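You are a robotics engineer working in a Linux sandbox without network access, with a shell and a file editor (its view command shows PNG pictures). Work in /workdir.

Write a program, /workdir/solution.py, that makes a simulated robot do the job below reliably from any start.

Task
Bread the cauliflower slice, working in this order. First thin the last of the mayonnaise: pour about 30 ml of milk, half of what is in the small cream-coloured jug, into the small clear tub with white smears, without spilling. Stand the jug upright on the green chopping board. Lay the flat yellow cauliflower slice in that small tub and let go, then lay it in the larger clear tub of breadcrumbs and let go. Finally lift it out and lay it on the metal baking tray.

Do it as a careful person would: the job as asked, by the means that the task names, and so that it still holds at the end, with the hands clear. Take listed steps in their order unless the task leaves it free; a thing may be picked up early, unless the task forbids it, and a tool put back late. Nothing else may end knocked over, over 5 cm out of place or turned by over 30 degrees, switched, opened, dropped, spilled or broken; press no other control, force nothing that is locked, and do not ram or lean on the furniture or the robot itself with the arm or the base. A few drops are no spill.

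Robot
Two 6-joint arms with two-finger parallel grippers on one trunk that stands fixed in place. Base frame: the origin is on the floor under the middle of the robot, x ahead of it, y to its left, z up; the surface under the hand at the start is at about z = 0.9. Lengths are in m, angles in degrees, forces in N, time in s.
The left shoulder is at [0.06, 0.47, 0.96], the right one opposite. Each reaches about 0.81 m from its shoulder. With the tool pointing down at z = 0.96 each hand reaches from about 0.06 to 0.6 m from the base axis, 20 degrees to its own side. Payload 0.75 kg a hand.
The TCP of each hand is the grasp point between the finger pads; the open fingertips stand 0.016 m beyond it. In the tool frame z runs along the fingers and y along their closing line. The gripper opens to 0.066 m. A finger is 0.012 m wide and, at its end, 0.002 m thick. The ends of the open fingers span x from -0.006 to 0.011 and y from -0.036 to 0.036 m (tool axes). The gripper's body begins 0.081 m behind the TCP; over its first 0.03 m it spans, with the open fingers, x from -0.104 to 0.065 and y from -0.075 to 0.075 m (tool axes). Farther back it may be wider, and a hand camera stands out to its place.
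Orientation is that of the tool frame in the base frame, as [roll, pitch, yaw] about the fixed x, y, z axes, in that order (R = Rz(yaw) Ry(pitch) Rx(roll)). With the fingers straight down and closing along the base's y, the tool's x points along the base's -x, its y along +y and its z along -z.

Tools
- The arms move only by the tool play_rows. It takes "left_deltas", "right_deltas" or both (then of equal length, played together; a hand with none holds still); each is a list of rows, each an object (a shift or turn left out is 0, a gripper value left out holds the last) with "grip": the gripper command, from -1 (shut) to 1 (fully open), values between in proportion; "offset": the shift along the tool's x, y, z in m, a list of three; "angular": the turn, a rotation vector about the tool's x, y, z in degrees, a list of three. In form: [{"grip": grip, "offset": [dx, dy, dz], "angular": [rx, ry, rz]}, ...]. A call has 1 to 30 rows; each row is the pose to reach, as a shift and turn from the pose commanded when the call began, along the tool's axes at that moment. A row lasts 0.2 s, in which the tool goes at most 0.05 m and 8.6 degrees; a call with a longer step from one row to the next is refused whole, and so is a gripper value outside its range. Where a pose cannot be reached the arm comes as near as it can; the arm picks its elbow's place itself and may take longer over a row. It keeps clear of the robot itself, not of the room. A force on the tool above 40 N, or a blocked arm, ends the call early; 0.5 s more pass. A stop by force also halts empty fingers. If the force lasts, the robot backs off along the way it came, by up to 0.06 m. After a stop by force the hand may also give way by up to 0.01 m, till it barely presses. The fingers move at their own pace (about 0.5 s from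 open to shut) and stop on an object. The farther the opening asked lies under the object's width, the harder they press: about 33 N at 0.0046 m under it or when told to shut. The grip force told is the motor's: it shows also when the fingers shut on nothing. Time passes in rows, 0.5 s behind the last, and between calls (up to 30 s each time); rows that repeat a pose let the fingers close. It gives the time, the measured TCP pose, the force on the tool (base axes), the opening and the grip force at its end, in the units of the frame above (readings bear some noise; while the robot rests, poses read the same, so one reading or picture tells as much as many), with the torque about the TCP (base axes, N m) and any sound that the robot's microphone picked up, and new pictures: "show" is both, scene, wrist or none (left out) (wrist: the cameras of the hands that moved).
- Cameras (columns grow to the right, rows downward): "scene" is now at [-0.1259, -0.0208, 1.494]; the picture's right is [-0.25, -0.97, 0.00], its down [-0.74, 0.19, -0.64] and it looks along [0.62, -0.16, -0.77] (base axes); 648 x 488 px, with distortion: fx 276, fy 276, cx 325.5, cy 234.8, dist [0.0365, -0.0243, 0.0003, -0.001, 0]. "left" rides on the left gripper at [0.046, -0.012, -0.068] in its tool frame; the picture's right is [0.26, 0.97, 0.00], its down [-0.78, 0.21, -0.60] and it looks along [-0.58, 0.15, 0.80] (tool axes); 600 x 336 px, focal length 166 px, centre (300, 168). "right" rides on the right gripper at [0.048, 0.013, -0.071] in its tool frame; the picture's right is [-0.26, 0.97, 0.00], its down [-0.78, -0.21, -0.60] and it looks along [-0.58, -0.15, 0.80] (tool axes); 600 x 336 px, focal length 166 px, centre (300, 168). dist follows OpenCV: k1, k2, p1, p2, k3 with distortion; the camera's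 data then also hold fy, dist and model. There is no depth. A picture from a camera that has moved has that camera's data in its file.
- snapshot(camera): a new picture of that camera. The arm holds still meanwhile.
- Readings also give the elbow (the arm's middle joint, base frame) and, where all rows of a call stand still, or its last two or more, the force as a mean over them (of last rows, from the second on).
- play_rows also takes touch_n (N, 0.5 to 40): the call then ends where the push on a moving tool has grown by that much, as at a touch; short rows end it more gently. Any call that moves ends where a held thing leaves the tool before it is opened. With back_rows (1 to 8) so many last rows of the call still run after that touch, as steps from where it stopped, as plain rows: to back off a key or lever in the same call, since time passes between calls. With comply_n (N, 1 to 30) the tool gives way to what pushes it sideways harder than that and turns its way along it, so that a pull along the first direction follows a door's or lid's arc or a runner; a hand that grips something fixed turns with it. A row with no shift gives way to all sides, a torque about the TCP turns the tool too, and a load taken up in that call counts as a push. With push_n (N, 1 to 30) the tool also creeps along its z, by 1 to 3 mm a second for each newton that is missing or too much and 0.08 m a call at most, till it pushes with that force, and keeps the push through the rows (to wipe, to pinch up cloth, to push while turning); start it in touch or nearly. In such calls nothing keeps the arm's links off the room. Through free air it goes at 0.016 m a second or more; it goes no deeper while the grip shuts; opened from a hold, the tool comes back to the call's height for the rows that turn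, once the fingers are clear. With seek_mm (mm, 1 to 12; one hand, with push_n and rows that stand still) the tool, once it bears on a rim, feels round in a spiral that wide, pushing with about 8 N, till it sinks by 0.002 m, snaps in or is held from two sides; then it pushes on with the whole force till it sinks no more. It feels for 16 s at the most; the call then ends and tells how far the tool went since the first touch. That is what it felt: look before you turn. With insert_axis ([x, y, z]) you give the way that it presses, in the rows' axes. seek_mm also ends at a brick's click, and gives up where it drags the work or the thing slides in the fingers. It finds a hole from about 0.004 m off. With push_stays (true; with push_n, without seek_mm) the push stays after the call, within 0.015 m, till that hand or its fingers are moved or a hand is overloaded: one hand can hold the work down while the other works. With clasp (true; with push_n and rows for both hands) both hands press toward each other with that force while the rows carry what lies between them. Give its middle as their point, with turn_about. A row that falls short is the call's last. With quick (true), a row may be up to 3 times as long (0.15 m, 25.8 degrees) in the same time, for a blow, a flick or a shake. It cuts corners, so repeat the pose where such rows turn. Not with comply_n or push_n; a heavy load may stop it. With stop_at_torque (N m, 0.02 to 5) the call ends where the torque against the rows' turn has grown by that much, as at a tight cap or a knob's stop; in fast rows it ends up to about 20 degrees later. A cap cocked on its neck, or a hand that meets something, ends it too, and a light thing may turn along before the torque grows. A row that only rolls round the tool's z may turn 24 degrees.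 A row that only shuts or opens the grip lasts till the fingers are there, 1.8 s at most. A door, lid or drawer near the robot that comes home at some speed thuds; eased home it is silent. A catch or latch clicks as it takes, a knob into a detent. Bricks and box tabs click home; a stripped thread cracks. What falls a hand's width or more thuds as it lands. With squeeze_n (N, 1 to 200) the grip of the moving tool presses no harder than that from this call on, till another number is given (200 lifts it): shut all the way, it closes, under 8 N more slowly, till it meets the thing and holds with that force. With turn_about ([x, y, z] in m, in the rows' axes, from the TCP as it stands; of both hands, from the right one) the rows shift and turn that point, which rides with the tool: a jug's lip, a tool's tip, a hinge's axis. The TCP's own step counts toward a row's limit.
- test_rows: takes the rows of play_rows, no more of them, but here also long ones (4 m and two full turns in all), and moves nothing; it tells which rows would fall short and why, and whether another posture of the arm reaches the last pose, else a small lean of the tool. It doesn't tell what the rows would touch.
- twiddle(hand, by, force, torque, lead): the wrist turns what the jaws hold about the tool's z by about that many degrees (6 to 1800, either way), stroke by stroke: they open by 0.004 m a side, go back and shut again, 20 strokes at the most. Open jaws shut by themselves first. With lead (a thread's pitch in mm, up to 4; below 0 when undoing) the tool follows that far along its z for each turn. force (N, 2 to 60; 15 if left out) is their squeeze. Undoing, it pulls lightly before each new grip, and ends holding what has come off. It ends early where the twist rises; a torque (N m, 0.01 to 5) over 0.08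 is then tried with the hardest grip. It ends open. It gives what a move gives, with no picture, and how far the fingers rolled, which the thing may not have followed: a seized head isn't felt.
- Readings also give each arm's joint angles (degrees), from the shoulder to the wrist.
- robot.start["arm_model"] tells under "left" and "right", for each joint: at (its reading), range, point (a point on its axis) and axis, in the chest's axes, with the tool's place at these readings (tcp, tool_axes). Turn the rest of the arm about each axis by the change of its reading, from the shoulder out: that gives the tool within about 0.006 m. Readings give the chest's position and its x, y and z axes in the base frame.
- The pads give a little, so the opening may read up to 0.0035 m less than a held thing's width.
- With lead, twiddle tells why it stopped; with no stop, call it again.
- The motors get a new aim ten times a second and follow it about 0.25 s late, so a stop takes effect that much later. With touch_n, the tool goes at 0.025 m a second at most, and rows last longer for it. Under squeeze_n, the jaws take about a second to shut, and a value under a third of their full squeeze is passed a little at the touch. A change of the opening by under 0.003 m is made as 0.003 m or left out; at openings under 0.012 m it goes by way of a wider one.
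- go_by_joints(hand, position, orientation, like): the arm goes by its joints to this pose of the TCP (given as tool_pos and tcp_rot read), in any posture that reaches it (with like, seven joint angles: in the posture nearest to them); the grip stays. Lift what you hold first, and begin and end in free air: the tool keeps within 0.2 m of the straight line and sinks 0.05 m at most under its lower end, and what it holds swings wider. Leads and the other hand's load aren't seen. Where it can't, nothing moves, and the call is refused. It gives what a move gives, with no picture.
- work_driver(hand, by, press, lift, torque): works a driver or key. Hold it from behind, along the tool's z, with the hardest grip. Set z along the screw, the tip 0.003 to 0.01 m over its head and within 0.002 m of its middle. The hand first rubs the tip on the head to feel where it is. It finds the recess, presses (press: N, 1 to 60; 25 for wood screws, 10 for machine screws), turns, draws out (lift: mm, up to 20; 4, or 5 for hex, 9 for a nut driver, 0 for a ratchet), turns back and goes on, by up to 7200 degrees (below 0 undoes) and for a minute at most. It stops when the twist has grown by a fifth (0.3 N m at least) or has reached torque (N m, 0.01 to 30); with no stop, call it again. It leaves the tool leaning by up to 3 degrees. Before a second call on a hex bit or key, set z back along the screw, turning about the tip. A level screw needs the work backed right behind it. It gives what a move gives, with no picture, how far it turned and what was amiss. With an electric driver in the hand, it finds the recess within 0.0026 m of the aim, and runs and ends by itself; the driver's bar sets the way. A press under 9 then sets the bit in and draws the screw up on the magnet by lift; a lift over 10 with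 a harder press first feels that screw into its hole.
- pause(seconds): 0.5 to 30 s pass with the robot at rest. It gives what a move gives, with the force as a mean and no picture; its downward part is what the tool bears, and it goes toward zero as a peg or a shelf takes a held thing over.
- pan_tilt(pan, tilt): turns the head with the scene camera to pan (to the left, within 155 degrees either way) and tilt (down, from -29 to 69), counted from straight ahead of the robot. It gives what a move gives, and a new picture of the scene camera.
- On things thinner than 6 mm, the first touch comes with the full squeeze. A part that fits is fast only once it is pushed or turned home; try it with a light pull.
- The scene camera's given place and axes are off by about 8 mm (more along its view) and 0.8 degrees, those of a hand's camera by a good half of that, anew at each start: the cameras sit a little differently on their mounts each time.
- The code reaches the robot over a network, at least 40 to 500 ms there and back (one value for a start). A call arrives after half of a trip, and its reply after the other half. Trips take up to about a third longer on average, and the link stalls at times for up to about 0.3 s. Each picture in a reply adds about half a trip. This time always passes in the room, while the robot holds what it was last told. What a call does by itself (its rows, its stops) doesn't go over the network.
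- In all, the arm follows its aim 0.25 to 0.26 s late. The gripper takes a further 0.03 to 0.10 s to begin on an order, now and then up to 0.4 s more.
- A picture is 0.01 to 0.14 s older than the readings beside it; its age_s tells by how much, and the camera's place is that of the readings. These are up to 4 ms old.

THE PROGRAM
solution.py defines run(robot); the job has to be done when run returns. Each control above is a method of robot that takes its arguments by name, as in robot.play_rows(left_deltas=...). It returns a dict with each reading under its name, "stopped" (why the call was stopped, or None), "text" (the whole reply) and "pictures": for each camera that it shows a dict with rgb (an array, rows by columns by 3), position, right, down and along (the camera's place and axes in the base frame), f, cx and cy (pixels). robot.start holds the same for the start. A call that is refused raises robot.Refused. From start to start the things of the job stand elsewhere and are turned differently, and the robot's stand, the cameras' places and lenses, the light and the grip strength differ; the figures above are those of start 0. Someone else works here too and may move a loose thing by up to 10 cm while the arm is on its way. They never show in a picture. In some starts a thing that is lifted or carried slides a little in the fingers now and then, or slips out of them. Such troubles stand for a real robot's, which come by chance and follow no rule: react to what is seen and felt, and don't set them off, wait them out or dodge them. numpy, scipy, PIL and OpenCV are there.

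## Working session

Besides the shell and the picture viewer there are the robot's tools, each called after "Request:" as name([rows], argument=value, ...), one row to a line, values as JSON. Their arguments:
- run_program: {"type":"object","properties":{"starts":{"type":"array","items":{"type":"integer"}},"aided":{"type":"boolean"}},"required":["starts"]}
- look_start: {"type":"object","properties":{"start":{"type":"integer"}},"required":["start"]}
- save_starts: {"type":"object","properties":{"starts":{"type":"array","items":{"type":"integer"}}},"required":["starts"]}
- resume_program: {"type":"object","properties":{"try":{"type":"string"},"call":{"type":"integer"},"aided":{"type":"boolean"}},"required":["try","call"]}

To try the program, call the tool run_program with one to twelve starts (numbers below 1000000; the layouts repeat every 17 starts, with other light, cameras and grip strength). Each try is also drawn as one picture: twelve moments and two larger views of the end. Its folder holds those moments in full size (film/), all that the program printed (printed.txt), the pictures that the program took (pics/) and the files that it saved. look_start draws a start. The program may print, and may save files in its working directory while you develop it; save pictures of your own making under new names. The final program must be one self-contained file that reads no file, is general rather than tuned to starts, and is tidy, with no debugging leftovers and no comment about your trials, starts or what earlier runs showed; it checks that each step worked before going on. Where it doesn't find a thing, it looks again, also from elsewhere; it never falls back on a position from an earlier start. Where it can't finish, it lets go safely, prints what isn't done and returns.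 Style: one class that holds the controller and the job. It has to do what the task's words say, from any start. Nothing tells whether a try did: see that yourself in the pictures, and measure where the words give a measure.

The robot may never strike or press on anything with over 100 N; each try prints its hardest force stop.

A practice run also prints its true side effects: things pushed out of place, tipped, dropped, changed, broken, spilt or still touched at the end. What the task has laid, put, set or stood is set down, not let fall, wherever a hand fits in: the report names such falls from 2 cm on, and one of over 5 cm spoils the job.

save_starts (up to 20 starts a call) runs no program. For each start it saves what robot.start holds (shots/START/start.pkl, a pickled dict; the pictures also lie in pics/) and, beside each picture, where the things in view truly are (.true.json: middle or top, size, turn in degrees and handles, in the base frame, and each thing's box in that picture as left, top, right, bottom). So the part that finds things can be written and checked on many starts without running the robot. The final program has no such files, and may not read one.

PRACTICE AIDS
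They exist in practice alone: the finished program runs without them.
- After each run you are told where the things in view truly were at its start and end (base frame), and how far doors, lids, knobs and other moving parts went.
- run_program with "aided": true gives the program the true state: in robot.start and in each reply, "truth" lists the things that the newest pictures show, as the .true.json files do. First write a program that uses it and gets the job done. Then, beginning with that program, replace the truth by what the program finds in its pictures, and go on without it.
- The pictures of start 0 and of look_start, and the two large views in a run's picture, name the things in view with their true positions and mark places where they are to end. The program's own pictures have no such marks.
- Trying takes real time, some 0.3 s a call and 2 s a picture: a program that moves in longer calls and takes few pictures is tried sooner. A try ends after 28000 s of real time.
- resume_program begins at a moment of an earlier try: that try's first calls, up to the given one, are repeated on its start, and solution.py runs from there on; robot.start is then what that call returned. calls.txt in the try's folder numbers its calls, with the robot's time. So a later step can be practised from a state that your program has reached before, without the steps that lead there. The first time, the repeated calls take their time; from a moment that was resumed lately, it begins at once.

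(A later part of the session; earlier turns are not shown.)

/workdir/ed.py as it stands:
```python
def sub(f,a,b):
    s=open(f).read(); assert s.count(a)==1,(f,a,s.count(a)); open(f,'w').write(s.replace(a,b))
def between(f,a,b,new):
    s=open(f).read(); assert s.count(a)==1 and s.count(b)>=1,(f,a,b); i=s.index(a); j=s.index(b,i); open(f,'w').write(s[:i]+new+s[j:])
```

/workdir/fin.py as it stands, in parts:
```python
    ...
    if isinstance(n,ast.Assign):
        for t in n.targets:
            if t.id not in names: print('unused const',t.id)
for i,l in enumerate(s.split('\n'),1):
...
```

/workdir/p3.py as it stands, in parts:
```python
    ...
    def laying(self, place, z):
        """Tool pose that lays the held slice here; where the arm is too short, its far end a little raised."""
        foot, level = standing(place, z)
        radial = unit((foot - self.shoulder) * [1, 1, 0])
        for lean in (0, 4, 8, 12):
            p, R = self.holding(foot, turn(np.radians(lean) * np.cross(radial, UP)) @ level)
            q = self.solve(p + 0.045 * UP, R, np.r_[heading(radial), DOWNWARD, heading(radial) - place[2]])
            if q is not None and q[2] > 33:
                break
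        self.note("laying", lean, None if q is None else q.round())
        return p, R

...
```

Request:
run_program(starts=[113,114,115,116,117,118,119,120,121,122,123,124])

```text
start 113: the program ran to its end; ended at 97 s after 44 calls; force stops 0; side effects: milk jug tipped; spilled 60 ml or g; milk jug is still touched; something was spilt; picture: runs/055_start113/film.png
truly, at the start (base frame, m): milk jug middle [0.518, -0.04, 0.95], turned 0.0 degrees; mayonnaise tub middle [0.42, -0.17, 0.92], turned -90.0 degrees; chopping board top [0.378, 0.273, 0.907], turned 10.0 degrees; narrow cauliflower slice middle [0.375, -0.038, 0.908], turned -171.0 degrees; mayo tub top [0.42, -0.17, 0.904], turned -90.0 degrees; crumb tub top [0.333, -0.421, 0.904], turned -2.0 degrees; tray top [0.67, -0.25, 0.904], turned -90.0 degrees; crumb tub middle [0.333, -0.421, 0.926], turned -2.0 degrees; chopping board middle [0.378, 0.273, 0.903], turned 10.0 degrees; baking tray middle [0.67, -0.25, 0.909], turned -90.0 degrees; top right drawer unit drawer middle [0.459, -0.4, 0.781], slid to 0.0 (shut 0.0, open 0.475)
truly, at the end (base frame, m): milk jug middle [0.456, 0.009, 1.083], turned 85.0 degrees; mayonnaise tub middle [0.42, -0.17, 0.92], turned -90.0 degrees; chopping board top [0.378, 0.273, 0.907], turned 10.0 degrees; narrow cauliflower slice middle [0.375, -0.038, 0.908], turned -171.0 degrees; mayo tub top [0.42, -0.17, 0.904], turned -90.0 degrees; crumb tub top [0.333, -0.421, 0.904], turned -2.0 degrees; tray top [0.67, -0.25, 0.904], turned -90.0 degrees; herb jar lid middle [0.73, 0.05, 1.028], turned -90.0 degrees; chopping board middle [0.378, 0.273, 0.903], turned 10.0 degrees; herb jar middle [0.73, 0.05, 0.967], turned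 -90.0 degrees; baking tray middle [0.67, -0.25, 0.909], turned -90.0 degrees; topping canister lid middle [0.827, 0.079, 1.011], turned -70.0 degrees; grated topping canister middle [0.827, 0.079, 0.956], turned -70.0 degrees; crumb tub middle [0.333, -0.421, 0.926], turned -2.0 degrees
truly, parts that move: top right drawer unit drawer slides from 0 (shut) to 475 (open) mm: 0 at the start, 0 to 0 on the way, 0 at the end
None
None
119.39355806603623 [ 49.60314263  15.1286856  106.6305262  -25.64831993 -30.4929293  -98.37219319]

start 114: the program ran to its end; ended at 105 s after 47 calls; force stops 0; side effects: milk jug tipped; spilled 60 ml or g; milk jug is still touched; something was spilt; picture: runs/055_start114/film.png
truly, at the start (base frame, m): milk jug middle [0.518, -0.14, 0.95], turned 0.0 degrees; mayonnaise tub middle [0.419, -0.282, 0.92], turned -179.0 degrees; chopping board top [0.358, 0.176, 0.907], turned 154.0 degrees; narrow cauliflower slice middle [0.338, -0.126, 0.908], turned -91.0 degrees; mayo tub top [0.419, -0.282, 0.904], turned -179.0 degrees; crumb tub top [0.322, -0.57, 0.904], turned 92.0 degrees; tray top [0.67, -0.35, 0.904], turned -90.0 degrees; crumb tub middle [0.322, -0.57, 0.926], turned 92.0 degrees; chopping board middle [0.358, 0.176, 0.903], turned 154.0 degrees
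truly, at the end (base frame, m): milk jug middle [0.451, -0.1, 1.089], turned 84.0 degrees; mayonnaise tub middle [0.419, -0.282, 0.92], turned -179.0 degrees; chopping board top [0.358, 0.176, 0.907], turned 154.0 degrees; narrow cauliflower slice middle [0.338, -0.126, 0.908], turned -91.0 degrees; mayo tub top [0.419, -0.282, 0.904], turned -179.0 degrees; crumb tub top [0.322, -0.57, 0.904], turned 92.0 degrees; tray top [0.67, -0.35, 0.904], turned -90.0 degrees; herb jar lid middle [0.73, -0.05, 1.028], turned -90.0 degrees; chopping board middle [0.358, 0.176, 0.903], turned 154.0 degrees; herb jar middle [0.73, -0.05, 0.967], turned -90.0 degrees; baking tray middle [0.67, -0.35, 0.909], turned -90.0 degrees; topping canister lid middle [0.827, -0.022, 1.011], turned -70.0 degrees; grated topping canister middle [0.827, -0.022, 0.956], turned -70.0 degrees
truly, parts that move: top right drawer unit drawer slides from 0 (shut) to 475 (open) mm: 0 at the start, 0 to 0 on the way, 0 at the end
None
None
119.14138959352915 [  39.80794365    3.74919854  124.70369192  -24.50082949  -38.11585001 -106.21733021]

start 115: the program ran to its end; ended at 100 s after 44 calls; force stops 0; side effects: milk jug tipped; spilled 57 ml or g; milk jug is still touched; something was spilt; picture: runs/055_start115/film.png
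truly, at the start (base frame, m): milk jug middle [0.518, -0.04, 0.95], turned 0.0 degrees; mayonnaise tub middle [0.405, -0.182, 0.92], turned -4.0 degrees; chopping board top [0.358, 0.309, 0.907], turned -176.0 degrees; narrow cauliflower slice middle [0.39, -0.009, 0.908], turned -106.0 degrees; mayo tub top [0.405, -0.182, 0.904], turned -4.0 degrees; crumb tub top [0.342, -0.428, 0.904], turned 54.0 degrees; tray top [0.67, -0.25, 0.904], turned -90.0 degrees; chopping board middle [0.358, 0.309, 0.903], turned -176.0 degrees; crumb tub middle [0.342, -0.428, 0.926], turned 54.0 degrees; baking tray middle [0.67, -0.25, 0.909], turned -90.0 degrees
truly, at the end (base frame, m): milk jug middle [0.439, -0.001, 1.085], turned 86.0 degrees; mayonnaise tub middle [0.405, -0.182, 0.92], turned -4.0 degrees; chopping board top [0.358, 0.309, 0.907], turned -176.0 degrees; narrow cauliflower slice middle [0.39, -0.009, 0.908], turned -106.0 degrees; mayo tub top [0.405, -0.182, 0.904], turned -4.0 degrees; crumb tub top [0.342, -0.428, 0.904], turned 54.0 degrees; tray top [0.67, -0.25, 0.904], turned -90.0 degrees; herb jar lid middle [0.73, 0.05, 1.028], turned -90.0 degrees; herb jar middle [0.73, 0.05, 0.967], turned -90.0 degrees; chopping board middle [0.358, 0.309, 0.903], turned -176.0 degrees; baking tray middle [0.67, -0.25, 0.909], turned -90.0 degrees; topping canister lid middle [0.827, 0.079, 1.011], turned -70.0 degrees; crumb tub middle [0.342, -0.428, 0.926], turned 54.0 degrees; grated topping canister middle [0.827, 0.079, 0.956], turned -70.0 degrees
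truly, parts that move: kitchen scale tare button slides from 0 (shut) to 2 (open) mm: -0 at the start, -0 to -0 on the way, -0 at the end; top right drawer unit drawer slides from 0 (shut) to 475 (open) mm: 0 at the start, 0 to 0 on the way, 0 at the end
None
None
119.3418702963156 [  49.83602171   12.24991535  110.39956029  -23.88814518  -30.41806076 -101.56051835]

start 116: the program ran to its end; ended at 109 s after 48 calls; force stops 0; side effects: milk jug tipped; spilled 60 ml or g; milk jug is still touched; something was spilt; picture: runs/055_start116/film.png
truly, at the start (base frame, m): milk jug middle [0.518, -0.04, 0.95], turned 0.0 degrees; mayonnaise tub middle [0.42, -0.17, 0.92], turned -90.0 degrees; chopping board top [0.464, 0.231, 0.907], turned 8.0 degrees; narrow cauliflower slice middle [0.311, -0.012, 0.908], turned -153.0 degrees; mayo tub top [0.42, -0.17, 0.904], turned -90.0 degrees; crumb tub top [0.35, -0.386, 0.904], turned -74.0 degrees; tray top [0.67, -0.25, 0.904], turned -90.0 degrees; crumb tub middle [0.35, -0.386, 0.926], turned -74.0 degrees; chopping board middle [0.464, 0.231, 0.903], turned 8.0 degrees; top right drawer unit drawer middle [0.459, -0.4, 0.781], slid to 0.0 (shut 0.0, open 0.475)
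truly, at the end (base frame, m): milk jug middle [0.454, 0.011, 1.087], turned 85.0 degrees; mayonnaise tub middle [0.42, -0.17, 0.92], turned -90.0 degrees; chopping board top [0.464, 0.231, 0.907], turned 8.0 degrees; narrow cauliflower slice middle [0.311, -0.012, 0.908], turned -153.0 degrees; mayo tub top [0.42, -0.17, 0.904], turned -90.0 degrees; crumb tub top [0.35, -0.386, 0.904], turned -74.0 degrees; tray top [0.67, -0.25, 0.904], turned -90.0 degrees; chopping board middle [0.464, 0.231, 0.903], turned 8.0 degrees; herb jar lid middle [0.73, 0.05, 1.028], turned -90.0 degrees; herb jar middle [0.73, 0.05, 0.967], turned -90.0 degrees; baking tray middle [0.67, -0.25, 0.909], turned -90.0 degrees; crumb tub middle [0.35, -0.386, 0.926], turned -74.0 degrees; topping canister lid middle [0.827, 0.079, 1.011], turned -70.0 degrees; grated topping canister middle [0.827, 0.079, 0.956], turned -70.0 degrees; kitchen scale tare button middle [0.534, 0.855, 0.919], slid to -0.0 (shut 0.0, open 0.002)
truly, parts that move: top right drawer unit drawer slides from 0 (shut) to 475 (open) mm: 0 at the start, 0 to 0 on the way, 0 at the end; kitchen scale tare button slides from 0 (shut) to 2 (open) mm: -0 at the start, -0 to -0 on the way, -0 at the end
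None
None
119.50259952975615 [  48.21246151   14.44476851  107.3070385   -16.11871398  -30.56576012 -105.60358162]

start 117: the program ran to its end; ended at 99 s after 46 calls; force stops 0; side effects: milk jug tipped; spilled 60 ml or g; milk jug is still touched; something was spilt; picture: runs/055_start117/film.png
truly, at the start (base frame, m): milk jug middle [0.518, -0.04, 0.95], turned 0.0 degrees; mayonnaise tub middle [0.421, -0.179, 0.92], turned 171.0 degrees; chopping board top [0.373, 0.325, 0.907], turned -164.0 degrees; narrow cauliflower slice middle [0.283, 0.017, 0.908], turned 148.0 degrees; mayo tub top [0.421, -0.179, 0.904], turned 171.0 degrees; crumb tub top [0.373, -0.466, 0.904], turned 91.0 degrees; tray top [0.67, -0.25, 0.904], turned -90.0 degrees; chopping board middle [0.373, 0.325, 0.903], turned -164.0 degrees; crumb tub middle [0.373, -0.466, 0.926], turned 91.0 degrees; top right drawer unit drawer middle [0.459, -0.4, 0.781], slid to 0.0 (shut 0.0, open 0.475); baking tray middle [0.67, -0.25, 0.909], turned -90.0 degrees
truly, at the end (base frame, m): milk jug middle [0.453, 0.002, 1.082], turned 84.0 degrees; mayonnaise tub middle [0.421, -0.179, 0.92], turned 171.0 degrees; chopping board top [0.373, 0.325, 0.907], turned -164.0 degrees; narrow cauliflower slice middle [0.283, 0.017, 0.908], turned 148.0 degrees; mayo tub top [0.421, -0.179, 0.904], turned 171.0 degrees; crumb tub top [0.373, -0.466, 0.904], turned 91.0 degrees; tray top [0.67, -0.25, 0.904], turned -90.0 degrees; herb jar lid middle [0.73, 0.05, 1.028], turned -90.0 degrees; herb jar middle [0.73, 0.05, 0.967], turned -90.0 degrees; chopping board middle [0.373, 0.325, 0.903], turned -164.0 degrees; baking tray middle [0.67, -0.25, 0.909],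 turned -90.0 degrees; topping canister lid middle [0.827, 0.078, 1.011], turned -70.0 degrees; grated topping canister middle [0.827, 0.078, 0.956], turned -70.0 degrees
truly, parts that move: top right drawer unit drawer slides from 0 (shut) to 475 (open) mm: 0 at the start, 0 to 0 on the way, 0 at the end; kitchen scale tare button slides from 0 (shut) to 2 (open) mm: -0 at the start, -0 to -0 on the way, -0 at the end
None
None
119.68237646716432 [ 46.45795275  13.68428905 107.69741221 -28.81374514 -28.8534424  -98.29776836]

start 118: the program ran to its end; ended at 153 s after 89 calls; force stops 0; side effects: milk jug tipped; spilled 60 ml or g; milk jug is still touched; something was spilt; picture: runs/055_start118/film.png
truly, at the start (base frame, m): milk jug middle [0.518, -0.09, 0.95], turned 0.0 degrees; mayonnaise tub middle [0.376, -0.236, 0.92], turned -10.0 degrees; chopping board top [0.403, 0.25, 0.907], turned 99.0 degrees; narrow cauliflower slice middle [0.388, -0.055, 0.908], turned -74.0 degrees; mayo tub top [0.376, -0.236, 0.904], turned -10.0 degrees; crumb tub top [0.354, -0.568, 0.904], turned -91.0 degrees; tray top [0.67, -0.3, 0.904], turned -90.0 degrees; crumb tub middle [0.354, -0.568, 0.926], turned -91.0 degrees; chopping board middle [0.403, 0.25, 0.903], turned 99.0 degrees; top right drawer unit drawer middle [0.459, -0.45, 0.781], slid to 0.0 (shut 0.0, open 0.475); baking tray middle [0.67, -0.3, 0.909], turned -90.0 degrees
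truly, at the end (base frame, m): milk jug middle [0.414, -0.054, 1.086], turned 85.0 degrees; mayonnaise tub middle [0.376, -0.236, 0.92], turned -10.0 degrees; chopping board top [0.403, 0.25, 0.907], turned 99.0 degrees; narrow cauliflower slice middle [0.388, -0.055, 0.908], turned -74.0 degrees; mayo tub top [0.376, -0.236, 0.904], turned -10.0 degrees; crumb tub top [0.354, -0.568, 0.904], turned -91.0 degrees; tray top [0.67, -0.3, 0.904], turned -90.0 degrees; herb jar lid middle [0.73, 0.0, 1.028], turned -90.0 degrees; chopping board middle [0.403, 0.25, 0.903], turned 99.0 degrees; herb jar middle [0.73, 0.0, 0.967], turned -90.0 degrees; baking tray middle [0.67, -0.3, 0.909], turned -90.0 degrees
truly, parts that move: top right drawer unit drawer slides from 0 (shut) to 475 (open) mm: 0 at the start, 0 to 0 on the way, 0 at the end; second right drawer unit drawer slides from 0 (shut) to 475 (open) mm: 0 at the start, 0 to 0 on the way, 0 at the end
None
64.4 MISHAP the jug doesn't sit well in the fingers
None
119.64717459132649 [  46.64162662    2.60655963  124.20037375  -14.689906    -34.95511812 -106.85380822]

start 119: the program ran to its end; ended at 103 s after 44 calls; force stops 0; side effects: milk jug tipped; spilled 60 ml or g; milk jug is still touched; something was spilt; picture: runs/055_start119/film.png
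truly, at the start (base frame, m): milk jug middle [0.518, -0.04, 0.95], turned 0.0 degrees; mayonnaise tub middle [0.42, -0.17, 0.92], turned -90.0 degrees; chopping board top [0.388, 0.211, 0.907], turned 16.0 degrees; narrow cauliflower slice middle [0.3, -0.01, 0.908], turned 67.0 degrees; mayo tub top [0.42, -0.17, 0.904], turned -90.0 degrees; crumb tub top [0.336, -0.48, 0.904], turned -87.0 degrees; tray top [0.67, -0.25, 0.904], turned -90.0 degrees; crumb tub middle [0.336, -0.48, 0.926], turned -87.0 degrees; chopping board middle [0.388, 0.211, 0.903], turned 16.0 degrees; top right drawer unit drawer middle [0.459, -0.4, 0.781], slid to 0.0 (shut 0.0, open 0.475)
truly, at the end (base frame, m): milk jug middle [0.45, 0.009, 1.085], turned 85.0 degrees; mayonnaise tub middle [0.42, -0.17, 0.92], turned -90.0 degrees; chopping board top [0.388, 0.211, 0.907], turned 16.0 degrees; narrow cauliflower slice middle [0.3, -0.01, 0.908], turned 67.0 degrees; mayo tub top [0.42, -0.17, 0.904], turned -90.0 degrees; crumb tub top [0.336, -0.48, 0.904], turned -87.0 degrees; tray top [0.67, -0.25, 0.904], turned -90.0 degrees; chopping board middle [0.388, 0.211, 0.903], turned 16.0 degrees; herb jar lid middle [0.73, 0.05, 1.028], turned -90.0 degrees; herb jar middle [0.73, 0.05, 0.967], turned -90.0 degrees; baking tray middle [0.67, -0.25, 0.909], turned -90.0 degrees; topping canister lid middle [0.827, 0.079, 1.011], turned -70.0 degrees; grated topping canister middle [0.827, 0.079, 0.956], turned -70.0 degrees
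truly, parts that move: top right drawer unit drawer slides from 0 (shut) to 475 (open) mm: 0 at the start, 0 to 0 on the way, 0 at the end
None
None
119.55032207620869 [  49.11454267   14.55496973  108.28847023   -8.81857579  -30.59915746 -114.06479121]

start 120: the program ran to its end; ended at 110 s after 47 calls; force stops 0; side effects: milk jug tipped; spilled 60 ml or g; milk jug is still touched; something was spilt; picture: runs/055_start120/film.png
truly, at the start (base frame, m): milk jug middle [0.518, -0.09, 0.95], turned 0.0 degrees; mayonnaise tub middle [0.388, -0.246, 0.92], turned -84.0 degrees; chopping board top [0.404, 0.243, 0.907], turned -79.0 degrees; narrow cauliflower slice middle [0.386, -0.063, 0.908], turned -120.0 degrees; mayo tub top [0.388, -0.246, 0.904], turned -84.0 degrees; crumb tub top [0.362, -0.522, 0.904], turned -123.0 degrees; tray top [0.67, -0.3, 0.904], turned -90.0 degrees; crumb tub middle [0.362, -0.522, 0.926], turned -123.0 degrees; chopping board middle [0.404, 0.243, 0.903], turned -79.0 degrees; top right drawer unit drawer middle [0.459, -0.45, 0.781], slid to 0.0 (shut 0.0, open 0.475); baking tray middle [0.67, -0.3, 0.909], turned -90.0 degrees
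truly, at the end (base frame, m): milk jug middle [0.423, -0.065, 1.092], turned 84.0 degrees; mayonnaise tub middle [0.388, -0.246, 0.92], turned -84.0 degrees; chopping board top [0.404, 0.243, 0.907], turned -79.0 degrees; narrow cauliflower slice middle [0.386, -0.063, 0.908], turned -120.0 degrees; mayo tub top [0.388, -0.246, 0.904], turned -84.0 degrees; crumb tub top [0.362, -0.522, 0.904], turned -123.0 degrees; tray top [0.67, -0.3, 0.904], turned -90.0 degrees; herb jar lid middle [0.73, 0.0, 1.028], turned -90.0 degrees; chopping board middle [0.404, 0.243, 0.903], turned -79.0 degrees; herb jar middle [0.73, 0.0, 0.967], turned -90.0 degrees; baking tray middle [0.67, -0.3, 0.909], turned -90.0 degrees; kitchen scale tare button middle [0.534, 0.805, 0.919], slid to -0.0 (shut 0.0, open 0.002)
truly, parts that move: top right drawer unit drawer slides from 0 (shut) to 475 (open) mm: 0 at the start, 0 to 0 on the way, 0 at the end; kitchen scale tare button slides from 0 (shut) to 2 (open) mm: -0 at the start, -0 to -0 on the way, -0 at the end
None
None
119.63583555684733 [  47.26104057    4.02543405  123.87315641  -12.84891228  -36.46090307 -111.45831905]

start 121: the program ran to its end; ended at 102 s after 46 calls; force stops 0; side effects: milk jug tipped; spilled 60 ml or g; milk jug is still touched; something was spilt; picture: runs/055_start121/film.png
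truly, at the start (base frame, m): milk jug middle [0.518, -0.14, 0.95], turned 0.0 degrees; mayonnaise tub middle [0.42, -0.27, 0.92], turned -90.0 degrees; chopping board top [0.42, 0.222, 0.907], turned -140.0 degrees; narrow cauliflower slice middle [0.354, -0.041, 0.908], turned -116.0 degrees; mayo tub top [0.42, -0.27, 0.904], turned -90.0 degrees; crumb tub top [0.323, -0.532, 0.904], turned 1.0 degrees; tray top [0.67, -0.35, 0.904], turned -90.0 degrees; crumb tub middle [0.323, -0.532, 0.926], turned 1.0 degrees; chopping board middle [0.42, 0.222, 0.903], turned -140.0 degrees; kitchen scale tare button middle [0.534, 0.755, 0.919], slid to -0.0 (shut 0.0, open 0.002)
truly, at the end (base frame, m): milk jug middle [0.449, -0.089, 1.088], turned 79.0 degrees; mayonnaise tub middle [0.42, -0.27, 0.92], turned -90.0 degrees; chopping board top [0.42, 0.222, 0.907], turned -140.0 degrees; narrow cauliflower slice middle [0.354, -0.041, 0.908], turned -116.0 degrees; mayo tub top [0.42, -0.27, 0.904], turned -90.0 degrees; crumb tub top [0.323, -0.532, 0.904], turned 1.0 degrees; tray top [0.67, -0.35, 0.904], turned -90.0 degrees; herb jar lid middle [0.73, -0.05, 1.028], turned -90.0 degrees; herb jar middle [0.73, -0.05, 0.967], turned -90.0 degrees; chopping board middle [0.42, 0.222, 0.903], turned -140.0 degrees; kitchen scale tare button middle [0.534, 0.755, 0.919], slid to -0.0 (shut 0.0, open 0.002); baking tray middle [0.67, -0.35, 0.909], turned -90.0 degrees; topping canister lid middle [0.827, -0.021, 1.011], turned -70.0 degrees; grated topping canister middle [0.827, -0.021, 0.956], turned -70.0 degrees
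truly, parts that move: kitchen scale tare button slides from 0 (shut) to 2 (open) mm: -0 at the start, -0 to -0 on the way, -0 at the end; top right drawer unit drawer slides from 0 (shut) to 475 (open) mm: 0 at the start, 0 to 0 on the way, 0 at the end
None
None
119.40172382465192 [  43.08093103    3.58464538  125.18390908  -16.0945236   -41.03497868 -110.96498184]

start 122: the program ran to its end; ended at 104 s after 47 calls; force stops 0; side effects: milk jug tipped; spilled 59 ml or g; milk jug is still touched; something was spilt; picture: runs/055_start122/film.png
truly, at the start (base frame, m): milk jug middle [0.518, -0.04, 0.95], turned 0.0 degrees; mayonnaise tub middle [0.301, -0.177, 0.92], turned 111.0 degrees; chopping board top [0.348, 0.293, 0.907], turned 178.0 degrees; narrow cauliflower slice middle [0.278, 0.003, 0.908], turned -2.0 degrees; mayo tub top [0.301, -0.177, 0.904], turned 111.0 degrees; crumb tub top [0.354, -0.407, 0.904], turned -88.0 degrees; tray top [0.67, -0.25, 0.904], turned -90.0 degrees; chopping board middle [0.348, 0.293, 0.903], turned 178.0 degrees; crumb tub middle [0.354, -0.407, 0.926], turned -88.0 degrees
truly, at the end (base frame, m): milk jug middle [0.338, 0.004, 1.082], turned 84.0 degrees; mayonnaise tub middle [0.301, -0.177, 0.92], turned 111.0 degrees; chopping board top [0.348, 0.293, 0.907], turned 178.0 degrees; narrow cauliflower slice middle [0.278, 0.003, 0.908], turned -2.0 degrees; mayo tub top [0.301, -0.177, 0.904], turned 111.0 degrees; tray top [0.67, -0.25, 0.904], turned -90.0 degrees; chopping board middle [0.348, 0.293, 0.903], turned 178.0 degrees; crumb tub middle [0.354, -0.407, 0.926], turned -88.0 degrees; herb jar lid middle [0.73, 0.05, 1.028], turned -90.0 degrees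; herb jar middle [0.73, 0.05, 0.967], turned -90.0 degrees
truly, parts that move: kitchen scale tare button slides from 0 (shut) to 2 (open) mm: -0 at the start, -0 to -0 on the way, -0 at the end; top right drawer unit drawer slides from 0 (shut) to 475 (open) mm: 0 at the start, 0 to 0 on the way, 0 at the end
None
None
119.24993896409009 [  63.60146755    3.4012422   122.53235219    5.91456086  -31.12961394 -124.77734673]

start 123: the program ran to its end; ended at 91 s after 44 calls; force stops 0; side effects: milk jug tipped; spilled 60 ml or g; milk jug is still touched; something was spilt; picture: runs/055_start123/film.png
truly, at the start (base frame, m): milk jug middle [0.518, -0.04, 0.95], turned 0.0 degrees; mayonnaise tub middle [0.42, -0.17, 0.92], turned -90.0 degrees; chopping board top [0.401, 0.266, 0.907], turned 33.0 degrees; narrow cauliflower slice middle [0.356, 0.004, 0.908], turned 146.0 degrees; mayo tub top [0.42, -0.17, 0.904], turned -90.0 degrees; crumb tub top [0.343, -0.407, 0.904], turned 80.0 degrees; tray top [0.67, -0.25, 0.904], turned -90.0 degrees; crumb tub middle [0.343, -0.407, 0.926], turned 80.0 degrees; chopping board middle [0.401, 0.266, 0.903], turned 33.0 degrees; top right drawer unit drawer middle [0.459, -0.4, 0.781], slid to 0.0 (shut 0.0, open 0.475)
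truly, at the end (base frame, m): milk jug middle [0.458, 0.011, 1.082], turned 84.0 degrees; mayonnaise tub middle [0.42, -0.17, 0.92], turned -90.0 degrees; chopping board top [0.401, 0.266, 0.907], turned 33.0 degrees; narrow cauliflower slice middle [0.356, 0.004, 0.908], turned 146.0 degrees; mayo tub top [0.42, -0.17, 0.904], turned -90.0 degrees; crumb tub top [0.343, -0.407, 0.904], turned 80.0 degrees; tray top [0.67, -0.25, 0.904], turned -90.0 degrees; chopping board middle [0.401, 0.266, 0.903], turned 33.0 degrees; herb jar lid middle [0.73, 0.05, 1.028], turned -90.0 degrees; herb jar middle [0.73, 0.05, 0.967], turned -90.0 degrees; baking tray middle [0.67, -0.25, 0.909], turned -90.0 degrees; topping canister lid middle [0.827, 0.079, 1.011], turned -70.0 degrees; grated topping canister middle [0.827, 0.079, 0.956], turned -70.0 degrees; crumb tub middle [0.343, -0.407, 0.926], turned 80.0 degrees; kitchen scale tare button middle [0.534, 0.855, 0.919], slid to -0.0 (shut 0.0, open 0.002)
truly, parts that move: top right drawer unit drawer slides from 0 (shut) to 475 (open) mm: 0 at the start, 0 to 0 on the way, 0 at the end; kitchen scale tare button slides from 0 (shut) to 2 (open) mm: -0 at the start, -0 to -0 on the way, -0 at the end
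None
None
119.66088386040731 [  46.8785681    15.28949336  106.16193132  -17.21930234  -28.4126386  -102.05209369]

start 124: the program ran to its end; ended at 107 s after 44 calls; force stops 0; side effects: milk jug tipped; spilled 60 ml or g; milk jug is still touched; something was spilt; picture: runs/055_start124/film.png
truly, at the start (base frame, m): milk jug middle [0.568, -0.14, 0.95], turned 0.0 degrees; mayonnaise tub middle [0.419, -0.281, 0.92], turned 177.0 degrees; chopping board top [0.403, 0.205, 0.907], turned 82.0 degrees; narrow cauliflower slice middle [0.338, -0.113, 0.908], turned -108.0 degrees; mayo tub top [0.419, -0.281, 0.904], turned 177.0 degrees; crumb tub top [0.383, -0.527, 0.904], turned -1.0 degrees; tray top [0.72, -0.35, 0.904], turned -90.0 degrees; crumb tub middle [0.383, -0.527, 0.926], turned -1.0 degrees; chopping board middle [0.403, 0.205, 0.903], turned 82.0 degrees
truly, at the end (base frame, m): milk jug middle [0.455, -0.098, 1.092], turned 80.0 degrees; mayonnaise tub middle [0.419, -0.281, 0.92], turned 177.0 degrees; chopping board top [0.403, 0.205, 0.907], turned 82.0 degrees; narrow cauliflower slice middle [0.338, -0.113, 0.908], turned -108.0 degrees; mayo tub top [0.419, -0.281, 0.904], turned 177.0 degrees; crumb tub top [0.383, -0.527, 0.904], turned -1.0 degrees; tray top [0.72, -0.35, 0.904], turned -90.0 degrees; chopping board middle [0.403, 0.205, 0.903], turned 82.0 degrees; herb jar lid middle [0.78, -0.05, 1.028], turned -90.0 degrees; herb jar middle [0.78, -0.05, 0.967], turned -90.0 degrees; kitchen scale tare button middle [0.584, 0.755, 0.919], slid to -0.0 (shut 0.0, open 0.002); baking tray middle [0.72, -0.35, 0.909], turned -90.0 degrees; crumb tub middle [0.383, -0.527, 0.926],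 turned -1.0 degrees
truly, parts that move: kitchen scale tare button slides from 0 (shut) to 2 (open) mm: -0 at the start, -0 to -0 on the way, -0 at the end; top right drawer unit drawer slides from 0 (shut) to 475 (open) mm: 0 at the start, 0 to 0 on the way, 0 at the end
None
None
119.35179741897815 [  44.37072805    2.92821444  126.71349365  -16.25669556  -43.35703193 -108.71404405]
```

```bash
cd /workdir && python - <<'E'
from ed import *
sub('fin.py',"""        for t in n.targets:
            if t.id not in names: print('unused const',t.id)""","""        for t in ast.walk(n.targets[0]):
            if isinstance(t,ast.Name) and t.id not in names: print('unused const',t.id)""")
E
python fin.py && cp solution.py final_b.py; echo rc=$?; grep -cE "open\(|pickle|truth|note\(|Spy" solution.py; tail -22 solution.py; grep -n "GENTLE, FIRM\|CLING" solution.py; python -c "import solution; print('imports')"
```

```text
long 1266 111
1390 lines
rc=0
0
                mishap = trouble
        return mishap

    def work(self):
        steps = {"look over the counter": self.survey,
                 "pour the milk into the small tub": self.pour_milk,
                 "stand the jug on the board": self.stand_jug,
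                 "lay the slice in the small tub": lambda: self.put_slice("small tub", SMALL_TUB),
                 "lay the slice in the breadcrumbs": lambda: self.put_slice("crumb tub", CRUMB_TUB),
                 "lay the slice on the tray": lambda: self.put_slice("tray", TRAY)}
        for number, step in enumerate(steps.values()):
            mishap = self.attempt(step, 7)
            if mishap:
                print(f"Not done, as {mishap}:", "; ".join(list(steps)[number:]))
                break
        mishap = self.attempt(self.let_go, 2)
        if mishap:
            print(f"The hand is not clear, as {mishap}")


def run(robot):
    Cook(robot).work()
23:GENTLE, FIRM = 7.5, 200                         # squeeze for the jug while upright, and while pouring
34:CLING = 2.5                                     # ml that stand behind the lip without running over
1064:        last = np.interp(fill - dose - CLING, KEPT[::-1], TILTS[::-1])
imports
```

```bash
cd /workdir && sed -n 1266p solution.py && python - <<'E'
from ed import *
sub('p3.py','"""Tool pose that lays the held slice here; where the arm is too short, its far end a little raised."""','"""Tool pose that lays the held slice here; where the arm is short, with its far end raised a bit."""')
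E
python fin.py && cp solution.py final_b.py && for n in p0 p0b p1 p2 p3; do cp $n.py ${n}_b.py; done; cmp solution.py final_b.py && grep -cE "open\(|pickle|truth|note\(|Spy" solution.py; tail -3 solution.py
```

```text
        """Tool pose that lays the held slice here; where the arm is too short, its far end a little raised."""
1390 lines
0

def run(robot):
    Cook(robot).work()
```

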